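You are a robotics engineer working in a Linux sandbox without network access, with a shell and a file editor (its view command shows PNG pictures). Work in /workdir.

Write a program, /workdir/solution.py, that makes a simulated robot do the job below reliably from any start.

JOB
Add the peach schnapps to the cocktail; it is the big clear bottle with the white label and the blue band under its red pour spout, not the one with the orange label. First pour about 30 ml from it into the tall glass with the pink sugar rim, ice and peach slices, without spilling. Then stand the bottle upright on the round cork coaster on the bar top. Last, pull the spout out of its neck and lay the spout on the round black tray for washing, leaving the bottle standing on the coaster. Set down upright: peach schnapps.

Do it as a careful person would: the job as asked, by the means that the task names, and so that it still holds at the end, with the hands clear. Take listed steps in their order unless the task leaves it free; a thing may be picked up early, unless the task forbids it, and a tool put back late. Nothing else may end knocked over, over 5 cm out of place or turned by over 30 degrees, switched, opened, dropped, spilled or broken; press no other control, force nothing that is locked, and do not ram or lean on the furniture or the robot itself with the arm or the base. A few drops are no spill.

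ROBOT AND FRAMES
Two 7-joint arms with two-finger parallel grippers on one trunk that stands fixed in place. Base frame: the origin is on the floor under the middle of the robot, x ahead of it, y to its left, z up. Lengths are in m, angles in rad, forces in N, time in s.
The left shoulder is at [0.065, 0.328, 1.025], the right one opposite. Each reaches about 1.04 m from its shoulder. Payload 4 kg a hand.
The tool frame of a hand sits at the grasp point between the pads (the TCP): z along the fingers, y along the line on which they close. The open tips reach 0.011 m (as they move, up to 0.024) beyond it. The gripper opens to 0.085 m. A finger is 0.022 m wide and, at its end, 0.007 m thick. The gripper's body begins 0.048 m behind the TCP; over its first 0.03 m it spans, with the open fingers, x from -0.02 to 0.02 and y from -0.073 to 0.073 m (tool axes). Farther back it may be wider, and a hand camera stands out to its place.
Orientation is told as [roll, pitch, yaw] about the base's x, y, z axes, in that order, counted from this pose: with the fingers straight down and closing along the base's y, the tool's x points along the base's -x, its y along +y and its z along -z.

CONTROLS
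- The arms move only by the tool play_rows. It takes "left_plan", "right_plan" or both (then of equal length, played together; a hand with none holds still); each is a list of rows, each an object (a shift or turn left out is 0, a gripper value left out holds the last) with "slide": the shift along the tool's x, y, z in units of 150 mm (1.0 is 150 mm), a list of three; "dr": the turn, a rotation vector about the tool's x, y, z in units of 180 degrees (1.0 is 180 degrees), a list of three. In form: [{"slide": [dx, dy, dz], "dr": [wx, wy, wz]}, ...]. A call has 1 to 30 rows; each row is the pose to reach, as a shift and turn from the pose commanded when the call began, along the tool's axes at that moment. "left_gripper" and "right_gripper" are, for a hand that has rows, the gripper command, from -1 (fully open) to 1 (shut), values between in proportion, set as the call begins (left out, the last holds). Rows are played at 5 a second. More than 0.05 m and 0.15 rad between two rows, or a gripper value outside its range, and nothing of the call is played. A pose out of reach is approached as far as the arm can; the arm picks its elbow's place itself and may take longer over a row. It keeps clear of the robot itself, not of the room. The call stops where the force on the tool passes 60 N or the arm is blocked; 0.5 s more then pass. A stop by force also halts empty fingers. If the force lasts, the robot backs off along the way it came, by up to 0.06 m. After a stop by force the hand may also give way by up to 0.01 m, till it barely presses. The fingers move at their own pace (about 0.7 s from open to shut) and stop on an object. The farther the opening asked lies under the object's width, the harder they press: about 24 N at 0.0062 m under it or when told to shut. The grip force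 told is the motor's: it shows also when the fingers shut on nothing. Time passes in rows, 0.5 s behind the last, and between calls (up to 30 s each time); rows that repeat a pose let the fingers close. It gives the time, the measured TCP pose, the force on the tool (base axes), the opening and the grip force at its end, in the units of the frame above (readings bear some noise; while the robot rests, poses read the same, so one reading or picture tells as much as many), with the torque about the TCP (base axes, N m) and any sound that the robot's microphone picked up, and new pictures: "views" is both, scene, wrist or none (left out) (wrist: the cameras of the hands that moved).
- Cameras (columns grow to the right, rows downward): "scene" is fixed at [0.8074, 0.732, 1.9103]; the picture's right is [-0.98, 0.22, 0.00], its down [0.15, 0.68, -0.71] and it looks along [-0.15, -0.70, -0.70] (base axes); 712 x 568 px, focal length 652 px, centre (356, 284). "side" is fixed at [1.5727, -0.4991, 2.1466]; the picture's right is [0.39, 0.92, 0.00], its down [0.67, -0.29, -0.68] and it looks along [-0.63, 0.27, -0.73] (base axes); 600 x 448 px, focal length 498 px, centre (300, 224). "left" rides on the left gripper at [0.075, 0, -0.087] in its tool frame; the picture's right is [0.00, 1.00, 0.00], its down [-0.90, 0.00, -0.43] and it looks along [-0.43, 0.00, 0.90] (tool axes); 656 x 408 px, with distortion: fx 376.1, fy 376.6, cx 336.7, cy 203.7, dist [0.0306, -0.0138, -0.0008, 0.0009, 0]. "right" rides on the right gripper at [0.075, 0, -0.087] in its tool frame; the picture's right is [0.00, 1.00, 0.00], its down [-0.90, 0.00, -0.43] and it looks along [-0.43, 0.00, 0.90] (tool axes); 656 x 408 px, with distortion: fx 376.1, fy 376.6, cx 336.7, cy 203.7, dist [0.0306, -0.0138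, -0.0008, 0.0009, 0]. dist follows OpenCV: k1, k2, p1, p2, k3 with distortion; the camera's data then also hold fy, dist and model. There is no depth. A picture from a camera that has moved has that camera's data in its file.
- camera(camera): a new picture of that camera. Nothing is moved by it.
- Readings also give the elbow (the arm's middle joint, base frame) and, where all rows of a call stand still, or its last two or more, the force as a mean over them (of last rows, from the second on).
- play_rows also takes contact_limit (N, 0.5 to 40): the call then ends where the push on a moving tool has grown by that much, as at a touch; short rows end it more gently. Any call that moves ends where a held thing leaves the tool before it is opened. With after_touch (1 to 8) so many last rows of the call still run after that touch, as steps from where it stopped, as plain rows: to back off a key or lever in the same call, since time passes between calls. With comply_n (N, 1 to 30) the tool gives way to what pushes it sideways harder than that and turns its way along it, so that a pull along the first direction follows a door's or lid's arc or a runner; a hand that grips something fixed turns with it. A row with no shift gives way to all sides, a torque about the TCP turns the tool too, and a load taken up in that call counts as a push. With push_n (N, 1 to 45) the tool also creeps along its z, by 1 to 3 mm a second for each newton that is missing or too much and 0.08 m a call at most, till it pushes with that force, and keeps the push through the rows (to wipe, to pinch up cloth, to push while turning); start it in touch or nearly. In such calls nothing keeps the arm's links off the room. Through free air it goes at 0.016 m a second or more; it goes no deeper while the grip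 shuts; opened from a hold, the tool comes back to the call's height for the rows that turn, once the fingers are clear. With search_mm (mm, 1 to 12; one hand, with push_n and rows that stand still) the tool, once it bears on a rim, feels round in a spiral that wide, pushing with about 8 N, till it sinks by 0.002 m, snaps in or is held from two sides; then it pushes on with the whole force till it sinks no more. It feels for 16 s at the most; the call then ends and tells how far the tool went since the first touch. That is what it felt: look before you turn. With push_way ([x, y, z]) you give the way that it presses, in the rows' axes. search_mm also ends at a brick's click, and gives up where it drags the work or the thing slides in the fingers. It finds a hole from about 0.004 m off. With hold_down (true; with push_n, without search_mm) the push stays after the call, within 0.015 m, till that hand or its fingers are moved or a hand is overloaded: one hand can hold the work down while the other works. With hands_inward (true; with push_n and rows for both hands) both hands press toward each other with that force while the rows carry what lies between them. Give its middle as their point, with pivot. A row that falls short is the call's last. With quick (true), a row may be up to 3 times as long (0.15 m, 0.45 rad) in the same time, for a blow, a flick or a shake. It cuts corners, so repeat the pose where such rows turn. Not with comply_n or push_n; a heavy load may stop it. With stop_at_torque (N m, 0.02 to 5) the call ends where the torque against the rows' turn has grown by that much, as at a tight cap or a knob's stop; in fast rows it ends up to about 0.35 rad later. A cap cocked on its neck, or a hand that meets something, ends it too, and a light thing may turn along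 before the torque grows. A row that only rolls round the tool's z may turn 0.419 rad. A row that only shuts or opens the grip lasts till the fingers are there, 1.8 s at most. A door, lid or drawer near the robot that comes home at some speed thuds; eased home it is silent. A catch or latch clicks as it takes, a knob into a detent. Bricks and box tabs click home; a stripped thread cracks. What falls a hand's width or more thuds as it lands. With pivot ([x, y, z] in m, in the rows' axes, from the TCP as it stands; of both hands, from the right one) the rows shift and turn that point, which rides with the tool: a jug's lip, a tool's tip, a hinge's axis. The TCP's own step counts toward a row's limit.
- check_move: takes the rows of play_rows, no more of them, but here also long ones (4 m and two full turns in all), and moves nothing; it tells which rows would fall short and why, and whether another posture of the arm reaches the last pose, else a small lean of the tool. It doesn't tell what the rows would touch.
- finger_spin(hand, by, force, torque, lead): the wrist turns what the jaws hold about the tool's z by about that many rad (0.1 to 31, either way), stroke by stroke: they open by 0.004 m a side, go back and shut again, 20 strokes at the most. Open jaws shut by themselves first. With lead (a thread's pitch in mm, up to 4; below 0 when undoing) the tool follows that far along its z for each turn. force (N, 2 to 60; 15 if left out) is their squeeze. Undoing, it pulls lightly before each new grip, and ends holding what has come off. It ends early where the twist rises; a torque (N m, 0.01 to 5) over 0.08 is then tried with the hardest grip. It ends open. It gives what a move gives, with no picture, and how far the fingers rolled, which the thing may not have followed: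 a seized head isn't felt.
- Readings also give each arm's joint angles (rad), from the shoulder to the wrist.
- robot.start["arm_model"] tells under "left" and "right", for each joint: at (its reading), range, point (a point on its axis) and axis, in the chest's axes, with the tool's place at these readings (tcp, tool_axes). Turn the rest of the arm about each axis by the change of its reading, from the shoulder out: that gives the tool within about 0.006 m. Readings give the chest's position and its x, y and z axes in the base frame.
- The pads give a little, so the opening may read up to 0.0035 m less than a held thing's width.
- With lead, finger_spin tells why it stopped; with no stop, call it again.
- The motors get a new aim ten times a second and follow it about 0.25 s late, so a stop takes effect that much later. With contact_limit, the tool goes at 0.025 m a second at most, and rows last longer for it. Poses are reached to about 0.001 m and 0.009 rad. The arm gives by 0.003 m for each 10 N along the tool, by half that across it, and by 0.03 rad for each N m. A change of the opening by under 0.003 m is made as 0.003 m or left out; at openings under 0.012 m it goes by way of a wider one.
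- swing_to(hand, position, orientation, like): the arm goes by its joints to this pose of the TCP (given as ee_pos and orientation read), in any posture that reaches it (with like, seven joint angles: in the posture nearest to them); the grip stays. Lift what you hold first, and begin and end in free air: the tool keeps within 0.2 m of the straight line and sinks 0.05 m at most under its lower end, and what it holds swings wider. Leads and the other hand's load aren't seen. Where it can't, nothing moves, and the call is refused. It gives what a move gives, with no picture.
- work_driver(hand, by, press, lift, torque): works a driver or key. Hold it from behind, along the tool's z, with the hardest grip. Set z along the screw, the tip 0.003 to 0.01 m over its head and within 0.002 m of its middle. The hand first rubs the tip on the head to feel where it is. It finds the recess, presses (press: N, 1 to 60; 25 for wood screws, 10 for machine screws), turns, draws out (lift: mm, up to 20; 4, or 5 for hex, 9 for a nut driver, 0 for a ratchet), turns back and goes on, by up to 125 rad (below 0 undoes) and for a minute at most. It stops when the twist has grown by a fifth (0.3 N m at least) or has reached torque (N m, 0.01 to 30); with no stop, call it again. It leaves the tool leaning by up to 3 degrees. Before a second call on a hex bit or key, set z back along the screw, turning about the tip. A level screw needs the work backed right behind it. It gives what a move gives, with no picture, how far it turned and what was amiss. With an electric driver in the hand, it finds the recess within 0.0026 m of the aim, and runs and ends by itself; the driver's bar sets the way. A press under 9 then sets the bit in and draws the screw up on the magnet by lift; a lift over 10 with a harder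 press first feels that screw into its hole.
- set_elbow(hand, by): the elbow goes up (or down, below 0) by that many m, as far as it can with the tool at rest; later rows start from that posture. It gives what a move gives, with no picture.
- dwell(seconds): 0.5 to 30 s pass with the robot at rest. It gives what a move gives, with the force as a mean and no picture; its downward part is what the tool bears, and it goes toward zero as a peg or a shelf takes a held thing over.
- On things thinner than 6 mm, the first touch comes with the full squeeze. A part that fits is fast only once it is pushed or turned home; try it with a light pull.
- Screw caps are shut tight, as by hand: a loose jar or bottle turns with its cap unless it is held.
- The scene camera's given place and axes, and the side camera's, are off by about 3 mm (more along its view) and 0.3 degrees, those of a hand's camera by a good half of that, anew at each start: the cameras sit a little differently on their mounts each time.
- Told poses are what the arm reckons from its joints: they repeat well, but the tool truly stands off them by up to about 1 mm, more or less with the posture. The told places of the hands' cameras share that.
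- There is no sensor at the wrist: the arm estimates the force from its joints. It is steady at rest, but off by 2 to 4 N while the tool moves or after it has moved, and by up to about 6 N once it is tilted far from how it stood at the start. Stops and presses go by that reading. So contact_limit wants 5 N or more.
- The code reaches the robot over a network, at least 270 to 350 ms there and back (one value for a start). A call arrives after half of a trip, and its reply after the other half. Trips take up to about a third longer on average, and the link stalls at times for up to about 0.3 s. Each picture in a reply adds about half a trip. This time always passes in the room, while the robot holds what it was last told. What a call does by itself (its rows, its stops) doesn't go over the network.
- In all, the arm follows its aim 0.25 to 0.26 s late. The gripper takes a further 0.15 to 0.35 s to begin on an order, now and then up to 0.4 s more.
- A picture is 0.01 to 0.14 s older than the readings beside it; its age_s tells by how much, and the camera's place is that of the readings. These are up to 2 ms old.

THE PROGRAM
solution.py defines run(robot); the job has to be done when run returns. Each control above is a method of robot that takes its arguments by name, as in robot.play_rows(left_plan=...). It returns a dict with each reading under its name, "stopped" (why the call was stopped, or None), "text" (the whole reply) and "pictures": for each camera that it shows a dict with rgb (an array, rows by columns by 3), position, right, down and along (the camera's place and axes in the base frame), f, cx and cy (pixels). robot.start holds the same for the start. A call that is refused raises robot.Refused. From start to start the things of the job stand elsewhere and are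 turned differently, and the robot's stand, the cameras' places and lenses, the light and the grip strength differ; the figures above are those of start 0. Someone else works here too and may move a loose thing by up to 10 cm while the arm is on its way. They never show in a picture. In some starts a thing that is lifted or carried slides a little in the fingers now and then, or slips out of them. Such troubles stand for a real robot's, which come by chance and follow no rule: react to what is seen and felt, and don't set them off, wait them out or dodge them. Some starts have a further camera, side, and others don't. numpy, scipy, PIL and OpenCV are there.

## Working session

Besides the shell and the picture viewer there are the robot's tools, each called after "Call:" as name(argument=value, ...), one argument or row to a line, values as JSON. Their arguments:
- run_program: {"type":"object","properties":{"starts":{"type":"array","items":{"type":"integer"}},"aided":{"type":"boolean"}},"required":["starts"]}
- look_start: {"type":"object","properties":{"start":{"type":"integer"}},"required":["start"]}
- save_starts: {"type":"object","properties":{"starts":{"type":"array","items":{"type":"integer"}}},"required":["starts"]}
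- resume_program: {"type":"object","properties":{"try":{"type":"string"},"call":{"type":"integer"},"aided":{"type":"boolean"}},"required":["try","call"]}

Start 0 reads:
t: 0.0
left_ee_pos: [0.3747, 0.3357, 1.13]
left_orientation: [-0.004, -0.002, 0.009]
left_contact_force: [0.0, 0.0, 0.0]
left_ft_torque: [0.0, 0.0, 0.0]
left_opening: 0.0851
left_grip_force: 0.0
left_joint angles: [1.927, -0.609, 1.143, 1.616, 0.559, 1.768, 2.395]
left_elbow: [0.1509, 0.5478, 1.3729]
right_ee_pos: [0.3736, -0.3356, 1.1285]
right_orientation: [0.005, 0.002, -0.002]
right_contact_force: [0.0, 0.0, 0.0]
right_ft_torque: [0.0, 0.0, 0.0]
right_opening: 0.0851
right_grip_force: 0.1
right_joint angles: [-1.227, 0.443, -1.773, 1.569, 0.431, 1.658, 2.615]
right_elbow: [0.1069, -0.4989, 1.4072]
chest position: [0.0, 0.0001, 1.0248]
chest axes: [[1.0, 0.0, 0.0], [0.0, 1.0, 0.0], [0.0, 0.0, 1.0]]
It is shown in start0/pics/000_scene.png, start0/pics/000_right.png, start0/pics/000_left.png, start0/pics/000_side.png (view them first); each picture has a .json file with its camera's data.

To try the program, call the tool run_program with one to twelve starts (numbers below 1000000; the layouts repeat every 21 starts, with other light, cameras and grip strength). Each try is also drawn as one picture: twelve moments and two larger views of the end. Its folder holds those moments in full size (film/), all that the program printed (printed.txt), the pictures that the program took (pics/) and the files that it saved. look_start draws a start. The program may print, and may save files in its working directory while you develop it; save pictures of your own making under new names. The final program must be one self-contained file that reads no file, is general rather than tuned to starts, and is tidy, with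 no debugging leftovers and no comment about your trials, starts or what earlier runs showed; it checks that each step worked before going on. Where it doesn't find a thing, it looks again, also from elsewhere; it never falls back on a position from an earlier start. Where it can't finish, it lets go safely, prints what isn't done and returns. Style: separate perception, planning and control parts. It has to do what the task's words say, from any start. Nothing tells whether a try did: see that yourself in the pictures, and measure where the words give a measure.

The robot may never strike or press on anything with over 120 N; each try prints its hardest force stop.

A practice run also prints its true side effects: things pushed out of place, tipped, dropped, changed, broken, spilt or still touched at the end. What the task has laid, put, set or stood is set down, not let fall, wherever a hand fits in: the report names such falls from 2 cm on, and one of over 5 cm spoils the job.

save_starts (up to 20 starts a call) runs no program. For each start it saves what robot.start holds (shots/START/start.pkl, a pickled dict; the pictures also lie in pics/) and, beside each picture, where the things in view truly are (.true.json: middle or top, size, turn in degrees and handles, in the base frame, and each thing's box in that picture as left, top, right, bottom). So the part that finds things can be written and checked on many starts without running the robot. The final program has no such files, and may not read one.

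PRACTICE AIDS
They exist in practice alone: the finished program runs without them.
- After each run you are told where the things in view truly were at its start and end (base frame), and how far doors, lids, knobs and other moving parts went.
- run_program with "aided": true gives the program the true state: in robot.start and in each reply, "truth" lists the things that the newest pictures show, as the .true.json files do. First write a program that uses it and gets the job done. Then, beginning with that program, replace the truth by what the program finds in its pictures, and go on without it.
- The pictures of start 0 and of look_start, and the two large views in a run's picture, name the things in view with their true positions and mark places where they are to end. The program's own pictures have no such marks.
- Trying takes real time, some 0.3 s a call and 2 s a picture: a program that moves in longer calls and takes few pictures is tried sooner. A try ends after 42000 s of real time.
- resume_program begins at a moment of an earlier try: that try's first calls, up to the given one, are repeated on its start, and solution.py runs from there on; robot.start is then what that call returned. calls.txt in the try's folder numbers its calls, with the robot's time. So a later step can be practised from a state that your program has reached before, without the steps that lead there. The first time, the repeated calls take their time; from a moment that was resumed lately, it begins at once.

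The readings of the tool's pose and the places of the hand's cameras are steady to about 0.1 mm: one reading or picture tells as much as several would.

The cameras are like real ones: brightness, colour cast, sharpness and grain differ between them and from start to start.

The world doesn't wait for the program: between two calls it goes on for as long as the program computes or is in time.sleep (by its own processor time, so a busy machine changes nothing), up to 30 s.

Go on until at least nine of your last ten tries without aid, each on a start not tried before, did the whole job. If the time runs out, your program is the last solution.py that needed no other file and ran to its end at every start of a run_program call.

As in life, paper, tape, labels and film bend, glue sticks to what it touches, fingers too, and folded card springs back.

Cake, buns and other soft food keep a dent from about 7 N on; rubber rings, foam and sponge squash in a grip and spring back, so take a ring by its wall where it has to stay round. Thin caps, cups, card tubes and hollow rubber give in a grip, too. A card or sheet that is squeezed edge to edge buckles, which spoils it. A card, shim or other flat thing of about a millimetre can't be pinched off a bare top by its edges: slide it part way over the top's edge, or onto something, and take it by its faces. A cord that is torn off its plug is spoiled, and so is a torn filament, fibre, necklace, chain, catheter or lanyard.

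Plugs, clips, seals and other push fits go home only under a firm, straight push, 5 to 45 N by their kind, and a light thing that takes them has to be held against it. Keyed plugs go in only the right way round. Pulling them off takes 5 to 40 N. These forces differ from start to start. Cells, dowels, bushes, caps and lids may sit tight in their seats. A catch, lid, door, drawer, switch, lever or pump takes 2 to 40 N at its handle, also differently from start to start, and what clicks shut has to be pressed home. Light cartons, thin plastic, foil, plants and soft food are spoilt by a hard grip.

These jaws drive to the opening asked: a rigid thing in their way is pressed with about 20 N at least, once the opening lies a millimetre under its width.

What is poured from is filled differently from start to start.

```bash
cd /workdir; ls -laR . | head -50; cat start0/pics/*.json; nproc; free -g; python3 -V; pip list 2>/dev/null
```

```text
.:
total 16
drwxr-xr-x  4 agent agent 4096 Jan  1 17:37 .
drwxr-xr-x 22 root  root  4096 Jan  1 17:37 ..
drwxr-xr-x  2 agent agent 4096 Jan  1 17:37 pics
drwxr-xr-x  3 agent agent 4096 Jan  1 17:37 start0

./pics:
total 8
drwxr-xr-x 2 agent agent 4096 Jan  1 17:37 .
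drwxr-xr-x 4 agent agent 4096 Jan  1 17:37 ..

./start0:
total 12
drwxr-xr-x 3 agent agent 4096 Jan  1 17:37 .
drwxr-xr-x 4 agent agent 4096 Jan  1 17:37 ..
drwxr-xr-x 2 agent agent 4096 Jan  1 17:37 pics

./start0/pics:
total 1648
drwxr-xr-x 2 agent agent   4096 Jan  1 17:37 .
drwxr-xr-x 3 agent agent   4096 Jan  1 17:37 ..
-rw-r--r-- 1 agent agent    273 Jan  1  1970 000_left.json
-rw-r--r-- 1 agent agent 331375 Jan  1  1970 000_left.png
-rw-r--r-- 1 agent agent    273 Jan  1  1970 000_right.json
-rw-r--r-- 1 agent agent 294944 Jan  1  1970 000_right.png
-rw-r--r-- 1 agent agent    197 Jan  1  1970 000_scene.json
-rw-r--r-- 1 agent agent 603329 Jan  1  1970 000_scene.png
-rw-r--r-- 1 agent agent    196 Jan  1  1970 000_side.json
-rw-r--r-- 1 agent agent 422025 Jan  1  1970 000_side.png
{"position": [0.2991, 0.3349, 1.2165], "right": [-0.0078, 1.0, -0.0023], "down": [0.9015, 0.008, 0.4326], "along": [0.4327, 0.0012, -0.9016], "f": 376.1, "cx": 336.7, "cy": 203.7, "fy": 376.6, "dist": [0.0306, -0.0138, -0.0008, 0.0009, 0], "model": "radial", "age_s": 0.03}{"position": [0.2986, -0.3365, 1.2154], "right": [0.0017, 1.0, 0.0055], "down": [0.9033, -0.0039, 0.429], "along": [0.429, 0.0043, -0.9032], "f": 376.1, "cx": 336.7, "cy": 203.7, "fy": 376.6, "dist": [0.0306, -0.0138, -0.0008, 0.0009, 0], "model": "radial", "age_s": 0.039}{"position": [0.8074, 0.732, 1.9103], "right": [-0.9762, 0.2168, 0.0], "down": [0.1517, 0.6829, -0.7146], "along": [-0.1549, -0.6976, -0.6996], "f": 652.4, "cx": 356.0, "cy": 284.0, "age_s": 0.042}{"position": [1.5727, -0.4991, 2.1466], "right": [0.3939, 0.9192, 0.0], "down": [0.6714, -0.2877, -0.683], "along": [-0.6278, 0.269, -0.7304], "f": 497.8, "cx": 300.0, "cy": 224.0, "age_s": 0.033}2
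               total        used        free      shared  buff/cache   available
Mem:               3           0           3           0           0           3
Swap:              0           0           0
Python 3.13.15
```

View /workdir/start0/pics/000_scene.png

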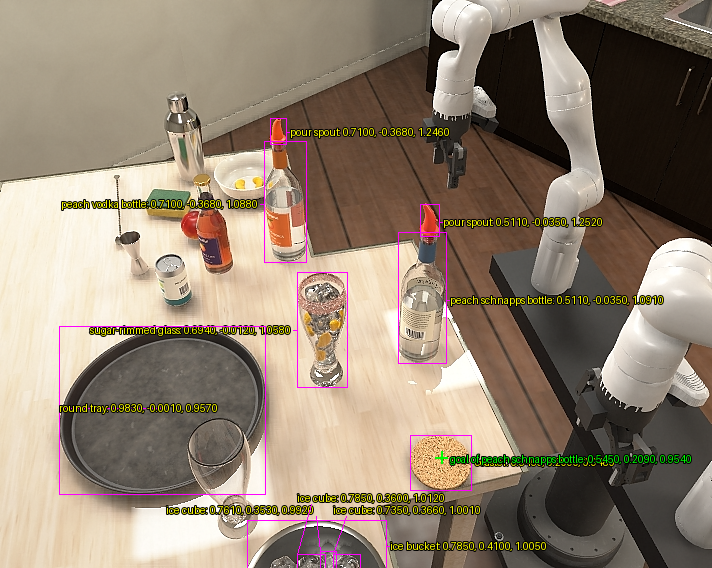

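View /workdir/start0/pics/000_side.png

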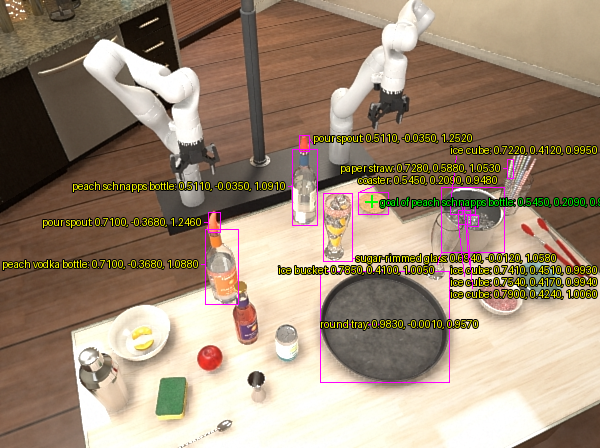

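View /workdir/start0/pics/000_left.png

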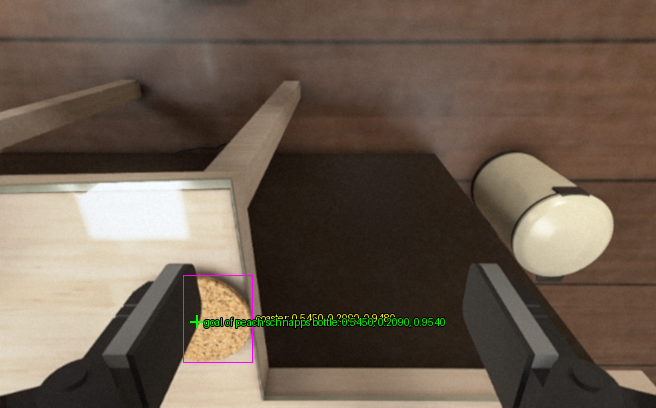

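View /workdir/start0/pics/000_right.png

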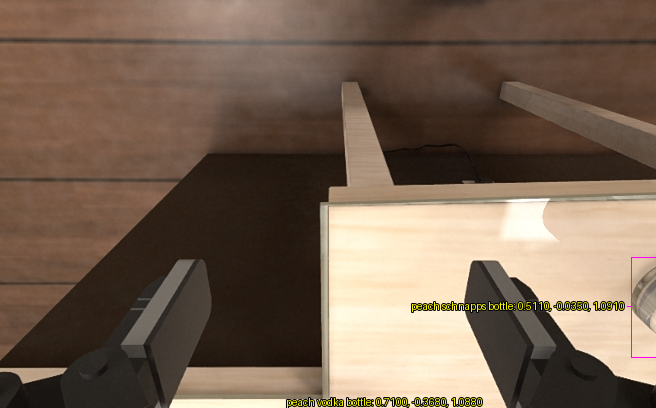

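Call:
save_starts(
  starts=[0,1,2,3,4,5,6,7,8,9,10,11,12,13,14,15,16,17,18,19],
)

```text
shots/0: start.pkl, pics/000_scene.true.json, pics/000_right.true.json, pics/000_left.true.json, pics/000_side.true.json
shots/1: start.pkl, pics/000_scene.true.json, pics/000_right.true.json, pics/000_left.true.json, pics/000_side.true.json
shots/2: start.pkl, pics/000_scene.true.json, pics/000_right.true.json, pics/000_left.true.json, pics/000_side.true.json
shots/3: start.pkl, pics/000_scene.true.json, pics/000_right.true.json, pics/000_left.true.json, pics/000_side.true.json
shots/4: start.pkl, pics/000_scene.true.json, pics/000_right.true.json, pics/000_left.true.json, pics/000_side.true.json
shots/5: start.pkl, pics/000_scene.true.json, pics/000_right.true.json, pics/000_left.true.json, pics/000_side.true.json
shots/6: start.pkl, pics/000_scene.true.json, pics/000_right.true.json, pics/000_left.true.json, pics/000_side.true.json
shots/7: start.pkl, pics/000_scene.true.json, pics/000_right.true.json, pics/000_left.true.json, pics/000_side.true.json
shots/8: start.pkl, pics/000_scene.true.json, pics/000_right.true.json, pics/000_left.true.json, pics/000_side.true.json
shots/9: start.pkl, pics/000_scene.true.json, pics/000_right.true.json, pics/000_left.true.json, pics/000_side.true.json
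shots/10: start.pkl, pics/000_scene.true.json, pics/000_right.true.json, pics/000_left.true.json, pics/000_side.true.json
shots/11: start.pkl, pics/000_scene.true.json, pics/000_right.true.json, pics/000_left.true.json, pics/000_side.true.json
shots/12: start.pkl, pics/000_scene.true.json, pics/000_right.true.json, pics/000_left.true.json, pics/000_side.true.json
shots/13: start.pkl, pics/000_scene.true.json, pics/000_right.true.json, pics/000_left.true.json, pics/000_side.true.json
shots/14: start.pkl, pics/000_scene.true.json, pics/000_right.true.json, pics/000_left.true.json, pics/000_side.true.json
shots/15: start.pkl, pics/000_scene.true.json, pics/000_right.true.json, pics/000_left.true.json, pics/000_side.true.json
shots/16: start.pkl, pics/000_scene.true.json, pics/000_right.true.json, pics/000_left.true.json, pics/000_side.true.json
shots/17: start.pkl, pics/000_scene.true.json, pics/000_right.true.json, pics/000_left.true.json, pics/000_side.true.json
shots/18: start.pkl, pics/000_scene.true.json, pics/000_right.true.json, pics/000_left.true.json, pics/000_side.true.json
shots/19: start.pkl, pics/000_scene.true.json, pics/000_right.true.json, pics/000_left.true.json, pics/000_side.true.json
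```

```bash
cd /workdir; ls -R shots | head -40; python3 -c "
import numpy, scipy, cv2, PIL; print(numpy.__version__, scipy.__version__, cv2.__version__, PIL.__version__)"; python3 -c "import matplotlib" ; python3 -c "import sklearn"; python3 -c "import torch"; which gcc g++
```

```text
shots:
0
1
10
11
12
13
14
15
16
17
18
19
2
3
4
5
6
7
8
9

shots/0:
pics
start.pkl

shots/0/pics:
000_left.json
000_left.png
000_left.true.json
000_right.json
000_right.png
000_right.true.json
000_scene.json
000_scene.png
000_scene.true.json
000_side.json
000_side.png
000_side.true.json

2.3.5 1.16.1 4.12.0 12.3.0Traceback (most recent call last):
  File "<string>", line 1, in <module>
    import matplotlib
ModuleNotFoundError: No module named 'matplotlib'
Traceback (most recent call last):
  File "<string>", line 1, in <module>
    import sklearn
ModuleNotFoundError: No module named 'sklearn'
Traceback (most recent call last):
  File "<string>", line 1, in <module>
    import torch
ModuleNotFoundError: No module named 'torch'
which: no gcc in (/usr/local/sbin:/usr/local/bin:/usr/sbin:/usr/bin:/sbin:/bin)
which: no g++ in (/usr/local/sbin:/usr/local/bin:/usr/sbin:/usr/bin:/sbin:/bin)
```

```bash
cd /workdir; cat shots/0/pics/000_scene.true.json; echo; cat shots/0/pics/000_side.true.json; echo; python3 -c "
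import pickle
s=pickle.load(open('shots/0/start.pkl','rb'))
for k,v in s.items():
    if k=='pictures':
        for c,p in v.items(): print(c,{a:(b if a!='rgb' else b.shape) for a,b in p.items()})
    else: print(k,':',v)
"
```

```text
{"time_s": 0.0, "things": [{"name": "peach schnapps bottle", "centre": [0.511, -0.035, 1.091], "size": [0.077, 0.077, 0.292], "yaw": -34.0, "tilt": 0, "foot_top_z": [0.945, 1.237], "box": [398, 232, 446, 363]}, {"name": "sugar-rimmed glass", "centre": [0.694, -0.012, 1.058], "size": [0.079, 0.079, 0.226], "yaw": 90.0, "tilt": 0, "foot_top_z": [0.945, 1.171], "box": [297, 272, 347, 387]}, {"name": "coaster", "centre": [0.545, 0.209, 0.948], "size": [0.1, 0.1, 0.006], "yaw": 98.0, "tilt": 0, "foot_top_z": [0.945, 0.951], "box": [410, 435, 471, 490]}, {"name": "round tray", "centre": [0.983, -0.001, 0.957], "size": [0.35, 0.35, 0.024], "yaw": -90.0, "tilt": 0, "foot_top_z": [0.945, 0.969], "box": [59, 326, 265, 494]}, {"name": "peach vodka bottle", "centre": [0.71, -0.368, 1.088], "size": [0.081, 0.081, 0.286], "yaw": 114.0, "tilt": 0, "foot_top_z": [0.945, 1.231], "box": [264, 141, 306, 262]}, {"name": "pour spout", "centre": [0.511, -0.035, 1.252], "size": [0.03, 0.03, 0.072], "yaw": -34.0, "tilt": 0, "foot_top_z": [1.216, 1.288], "box": [420, 204, 439, 236]}, {"name": "pour spout", "centre": [0.71, -0.368, 1.246], "size": [0.03, 0.03, 0.072], "yaw": 114.0, "tilt": 0, "foot_top_z": [1.21, 1.282], "box": [270, 118, 286, 144]}, {"name": "ice cube", "centre": [0.722, 0.412, 0.995], "size": [0.033, 0.032, 0.033], "yaw": 94.0, "tilt": 14, "foot_top_z": [0.974, 1.017]}, {"name": "ice cube", "centre": [0.735, 0.366, 1.001], "size": [0.03, 0.03, 0.029], "yaw": 48.0, "tilt": 68, "foot_top_z": [0.978, 1.024], "box": [333, 554, 360, 568]}, {"name": "ice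 cube", "centre": [0.741, 0.451, 0.993], "size": [0.029, 0.031, 0.028], "yaw": 103.0, "tilt": 11, "foot_top_z": [0.975, 1.011]}, {"name": "ice cube", "centre": [0.761, 0.353, 0.992], "size": [0.028, 0.029, 0.028], "yaw": 108.0, "tilt": 16, "foot_top_z": [0.973, 1.011], "box": [320, 551, 336, 568]}, {"name": "ice cube", "centre": [0.754, 0.417, 0.994], "size": [0.034, 0.033, 0.03], "yaw": -135.0, "tilt": 95, "foot_top_z": [0.973, 1.015]}, {"name": "ice cube", "centre": [0.785, 0.36, 1.012], "size": [0.032, 0.032, 0.033], "yaw": 84.0, "tilt": 39, "foot_top_z": [0.988, 1.037], "box": [297, 554, 325, 568]}, {"name": "ice bucket", "centre": [0.785, 0.41, 1.005], "size": [0.188, 0.183, 0.12], "yaw": 90.0, "tilt": 0, "foot_top_z": [0.945, 1.065], "box": [247, 520, 386, 568]}, {"name": "paper straw", "centre": [0.728, 0.588, 1.053], "size": [0.197, 0.006, 0.006], "yaw": -132.0, "tilt": 95, "foot_top_z": [0.955, 1.152]}, {"name": "ice cube", "centre": [0.79, 0.424, 1.006], "size": [0.033, 0.031, 0.034], "yaw": 156.0, "tilt": 73, "foot_top_z": [0.98, 1.032]}]}
{"time_s": 0.0, "things": [{"name": "peach schnapps bottle", "centre": [0.511, -0.035, 1.091], "size": [0.077, 0.077, 0.292], "yaw": -34.0, "tilt": 0, "foot_top_z": [0.945, 1.237], "box": [292, 149, 317, 225]}, {"name": "sugar-rimmed glass", "centre": [0.694, -0.012, 1.058], "size": [0.079, 0.079, 0.226], "yaw": 90.0, "tilt": 0, "foot_top_z": [0.945, 1.171], "box": [323, 193, 352, 261]}, {"name": "coaster", "centre": [0.545, 0.209, 0.948], "size": [0.1, 0.1, 0.006], "yaw": 98.0, "tilt": 0, "foot_top_z": [0.945, 0.951], "box": [358, 192, 388, 214]}, {"name": "round tray", "centre": [0.983, -0.001, 0.957], "size": [0.35, 0.35, 0.024], "yaw": -90.0, "tilt": 0, "foot_top_z": [0.945, 0.969], "box": [320, 271, 449, 382]}, {"name":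 "peach vodka bottle", "centre": [0.71, -0.368, 1.088], "size": [0.081, 0.081, 0.286], "yaw": 114.0, "tilt": 0, "foot_top_z": [0.945, 1.231], "box": [205, 229, 238, 304]}, {"name": "pour spout", "centre": [0.511, -0.035, 1.252], "size": [0.03, 0.03, 0.072], "yaw": -34.0, "tilt": 0, "foot_top_z": [1.216, 1.288], "box": [299, 135, 309, 151]}, {"name": "pour spout", "centre": [0.71, -0.368, 1.246], "size": [0.03, 0.03, 0.072], "yaw": 114.0, "tilt": 0, "foot_top_z": [1.21, 1.282], "box": [208, 212, 220, 232]}, {"name": "ice cube", "centre": [0.722, 0.412, 0.995], "size": [0.033, 0.032, 0.033], "yaw": 94.0, "tilt": 14, "foot_top_z": [0.974, 1.017], "box": [450, 204, 462, 214]}, {"name": "ice cube", "centre": [0.735, 0.366, 1.001], "size": [0.03, 0.03, 0.029], "yaw": 48.0, "tilt": 68, "foot_top_z": [0.978, 1.024]}, {"name": "ice cube", "centre": [0.741, 0.451, 0.993], "size": [0.029, 0.031, 0.028], "yaw": 103.0, "tilt": 11, "foot_top_z": [0.975, 1.011], "box": [464, 205, 475, 214]}, {"name": "ice cube", "centre": [0.761, 0.353, 0.992], "size": [0.028, 0.029, 0.028], "yaw": 108.0, "tilt": 16, "foot_top_z": [0.973, 1.011]}, {"name": "ice cube", "centre": [0.754, 0.417, 0.994], "size": [0.034, 0.033, 0.03], "yaw": -135.0, "tilt": 95, "foot_top_z": [0.973, 1.015], "box": [458, 210, 470, 224]}, {"name": "ice cube", "centre": [0.785, 0.36, 1.012], "size": [0.032, 0.032, 0.033], "yaw": 84.0, "tilt": 39, "foot_top_z": [0.988, 1.037]}, {"name": "ice bucket", "centre": [0.785, 0.41, 1.005], "size": [0.188, 0.183, 0.12], "yaw": 90.0, "tilt": 0, "foot_top_z": [0.945, 1.065], "box": [441, 187, 504, 252]}, {"name": "paper straw", "centre": [0.728, 0.588, 1.053], "size": [0.197, 0.006, 0.006], "yaw": -132.0, "tilt": 95, "foot_top_z": [0.955, 1.152], "box": [507, 159, 513, 178]}, {"name": "ice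 cube", "centre": [0.79, 0.424, 1.006], "size": [0.033, 0.031, 0.034], "yaw": 156.0, "tilt": 73, "foot_top_z": [0.98, 1.032], "box": [467, 215, 478, 226]}]}
stopped : None
text : t: 0.0
left_ee_pos: [0.3747, 0.3357, 1.13]
left_orientation: [-0.004, -0.002, 0.009]
left_contact_force: [0.0, 0.0, 0.0]
left_ft_torque: [0.0, 0.0, 0.0]
left_opening: 0.0851
left_grip_force: 0.0
left_joint angles: [1.927, -0.609, 1.143, 1.616, 0.559, 1.768, 2.395]
left_elbow: [0.1509, 0.5478, 1.3729]
right_ee_pos: [0.3736, -0.3356, 1.1285]
right_orientation: [0.005, 0.002, -0.002]
right_contact_force: [0.0, 0.0, 0.0]
right_ft_torque: [0.0, 0.0, 0.0]
right_opening: 0.0851
right_grip_force: 0.1
right_joint angles: [-1.227, 0.443, -1.773, 1.569, 0.431, 1.658, 2.615]
right_elbow: [0.1069, -0.4989, 1.4072]
chest position: [0.0, 0.0001, 1.0248]
chest axes: [[1.0, 0.0, 0.0], [0.0, 1.0, 0.0], [0.0, 0.0, 1.0]]
t : 0.0
left_ee_pos : [0.3747, 0.3357, 1.13]
left_orientation : [-0.004, -0.002, 0.009]
left_contact_force : [0.0, 0.0, 0.0]
left_ft_torque : [0.0, 0.0, 0.0]
left_opening : 0.0851
left_grip_force : 0.0
left_joint angles : [1.927, -0.609, 1.143, 1.616, 0.559, 1.768, 2.395]
left_elbow : [0.1509, 0.5478, 1.3729]
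right_ee_pos : [0.3736, -0.3356, 1.1285]
right_orientation : [0.005, 0.002, -0.002]
right_contact_force : [0.0, 0.0, 0.0]
right_ft_torque : [0.0, 0.0, 0.0]
right_opening : 0.0851
right_grip_force : 0.1
right_joint angles : [-1.227, 0.443, -1.773, 1.569, 0.431, 1.658, 2.615]
right_elbow : [0.1069, -0.4989, 1.4072]
chest position : [0.0, 0.0001, 1.0248]
chest axes : [[1.0, 0.0, 0.0], [0.0, 1.0, 0.0], [0.0, 0.0, 1.0]]
scene {'position': array([0.8074, 0.732 , 1.9103]), 'right': array([-0.9762,  0.2168,  0.    ]), 'down': array([ 0.1517,  0.6829, -0.7146]), 'along': array([-0.1549, -0.6976, -0.6996]), 'f': 652.4, 'cx': 356.0, 'cy': 284.0, 'age_s': 0.042, 'rgb': (568, 712, 3)}
right {'position': array([ 0.2986, -0.3365,  1.2154]), 'right': array([0.0017, 1.    , 0.0055]), 'down': array([ 0.9033, -0.0039,  0.429 ]), 'along': array([ 0.429 ,  0.0043, -0.9032]), 'f': 376.1, 'cx': 336.7, 'cy': 203.7, 'fy': 376.6, 'dist': array([ 0.0306, -0.0138, -0.0008,  0.0009,  0.    ]), 'model': 'radial', 'age_s': 0.039, 'rgb': (408, 656, 3)}
left {'position': array([0.2991, 0.3349, 1.2165]), 'right': array([-0.0078,  1.    , -0.0023]), 'down': array([0.9015, 0.008 , 0.4326]), 'along': array([ 0.4327,  0.0012, -0.9016]), 'f': 376.1, 'cx': 336.7, 'cy': 203.7, 'fy': 376.6, 'dist': array([ 0.0306, -0.0138, -0.0008,  0.0009,  0.    ]), 'model': 'radial', 'age_s': 0.03, 'rgb': (408, 656, 3)}
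side {'position': array([ 1.5727, -0.4991,  2.1466]), 'right': array([0.3939, 0.9192, 0.    ]), 'down': array([ 0.6714, -0.2877, -0.683 ]), 'along': array([-0.6278,  0.269 , -0.7304]), 'f': 497.8, 'cx': 300.0, 'cy': 224.0, 'age_s': 0.033, 'rgb': (448, 600, 3)}
arm_model : {'left': {'at': [1.92702, -0.60877, 1.14267, 1.616, 0.55885, 1.76837, 2.39407], 'range': [[-3.05433, 3.05433], [-2.19911, 2.19911], [-3.05433, 3.05433], [0.03491, 2.53073], [-3.05433, 3.05433], [-2.04204, 2.04204], [-3.05433, 3.05433]], 'point': [[0.06, 0.33, -0.1284], [0.065, 0.3281, 0.0], [0.113, 0.4387, 0.1726], [0.1508, 0.5479, 0.3485], [0.2976, 0.4068, 0.3935], [0.3742, 0.3368, 0.4147], [0.3744, 0.3361, 0.2472]], 'axis': [[0.0, 0.0, -1.0], [0.9372, -0.3487, 0.0], [0.1994, 0.536, 0.8203], [0.6493, 0.5547, -0.5203], [0.7242, -0.66, 0.2001], [0.6738, 0.739, -0.001], [0.0022, -0.0034, -1.0]], 'slides': [False, False, False, False, False, False, False], 'tcp': [0.3747, 0.3356, 0.1052], 'tool_axes': [[-1.0, -0.0083, -0.0022], [-0.0083, 1.0, -0.0034], [0.0022, -0.0034, -1.0]]}, 'right': {'at': [-1.22714, 0.44384, -1.7736, 1.56835, 0.4311, 1.65894, 2.61381], 'range': [[-3.05433, 3.05433], [-2.19911, 2.19911], [-3.05433, 3.05433], [0.03491, 2.53073], [-3.05433, 3.05433], [-2.04204, 2.04204], [-3.05433, 3.05433]], 'point': [[0.06, -0.33, -0.1284], [0.0549, -0.3318, 0.0], [0.0794, -0.419, 0.19], [0.1067, -0.4992, 0.3827], [0.2831, -0.39, 0.4038], [0.3743, -0.3369, 0.4132], [0.3739, -0.336, 0.2458]], 'axis': [[0.0, 0.0, 1.0], [0.9416, 0.3369, 0.0], [-0.1446, 0.4043, -0.9031], [-0.4877, 0.765, 0.4206], [-0.8613, -0.5003, -0.0887], [-0.5026, 0.8645, 0.0048], [0.0018, -0.0045, 1.0]], 'slides': [False, False, False, False, False, False, False], 'tcp': [0.3736, -0.3354, 0.1037], 'tool_axes': [[-1.0, 0.0011, 0.0018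], [0.0011, 1.0, 0.0045], [-0.0018, 0.0045, -1.0]]}}
```

Call:
save_starts(
  starts=[20,21,22,23,24,25,26,27,28,29,30,31,32,33,34,35,36,37,38,39],
)

```text
shots/20: start.pkl, pics/000_scene.true.json, pics/000_right.true.json, pics/000_left.true.json, pics/000_side.true.json
shots/21: start.pkl, pics/000_scene.true.json, pics/000_right.true.json, pics/000_left.true.json, pics/000_side.true.json
shots/22: start.pkl, pics/000_scene.true.json, pics/000_right.true.json, pics/000_left.true.json, pics/000_side.true.json
shots/23: start.pkl, pics/000_scene.true.json, pics/000_right.true.json, pics/000_left.true.json, pics/000_side.true.json
shots/24: start.pkl, pics/000_scene.true.json, pics/000_right.true.json, pics/000_left.true.json, pics/000_side.true.json
shots/25: start.pkl, pics/000_scene.true.json, pics/000_right.true.json, pics/000_left.true.json, pics/000_side.true.json
shots/26: start.pkl, pics/000_scene.true.json, pics/000_right.true.json, pics/000_left.true.json, pics/000_side.true.json
shots/27: start.pkl, pics/000_scene.true.json, pics/000_right.true.json, pics/000_left.true.json, pics/000_side.true.json
shots/28: start.pkl, pics/000_scene.true.json, pics/000_right.true.json, pics/000_left.true.json, pics/000_side.true.json
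shots/29: start.pkl, pics/000_scene.true.json, pics/000_right.true.json, pics/000_left.true.json, pics/000_side.true.json
shots/30: start.pkl, pics/000_scene.true.json, pics/000_right.true.json, pics/000_left.true.json, pics/000_side.true.json
shots/31: start.pkl, pics/000_scene.true.json, pics/000_right.true.json, pics/000_left.true.json, pics/000_side.true.json
shots/32: start.pkl, pics/000_scene.true.json, pics/000_right.true.json, pics/000_left.true.json, pics/000_side.true.json
shots/33: start.pkl, pics/000_scene.true.json, pics/000_right.true.json, pics/000_left.true.json, pics/000_side.true.json
shots/34: start.pkl, pics/000_scene.true.json, pics/000_right.true.json, pics/000_left.true.json, pics/000_side.true.json
shots/35: start.pkl, pics/000_scene.true.json, pics/000_right.true.json, pics/000_left.true.json, pics/000_side.true.json
shots/36: start.pkl, pics/000_scene.true.json, pics/000_right.true.json, pics/000_left.true.json, pics/000_side.true.json
shots/37: start.pkl, pics/000_scene.true.json, pics/000_right.true.json, pics/000_left.true.json, pics/000_side.true.json
shots/38: start.pkl, pics/000_scene.true.json, pics/000_right.true.json, pics/000_left.true.json, pics/000_side.true.json
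shots/39: start.pkl, pics/000_scene.true.json, pics/000_right.true.json, pics/000_left.true.json, pics/000_side.true.json
```

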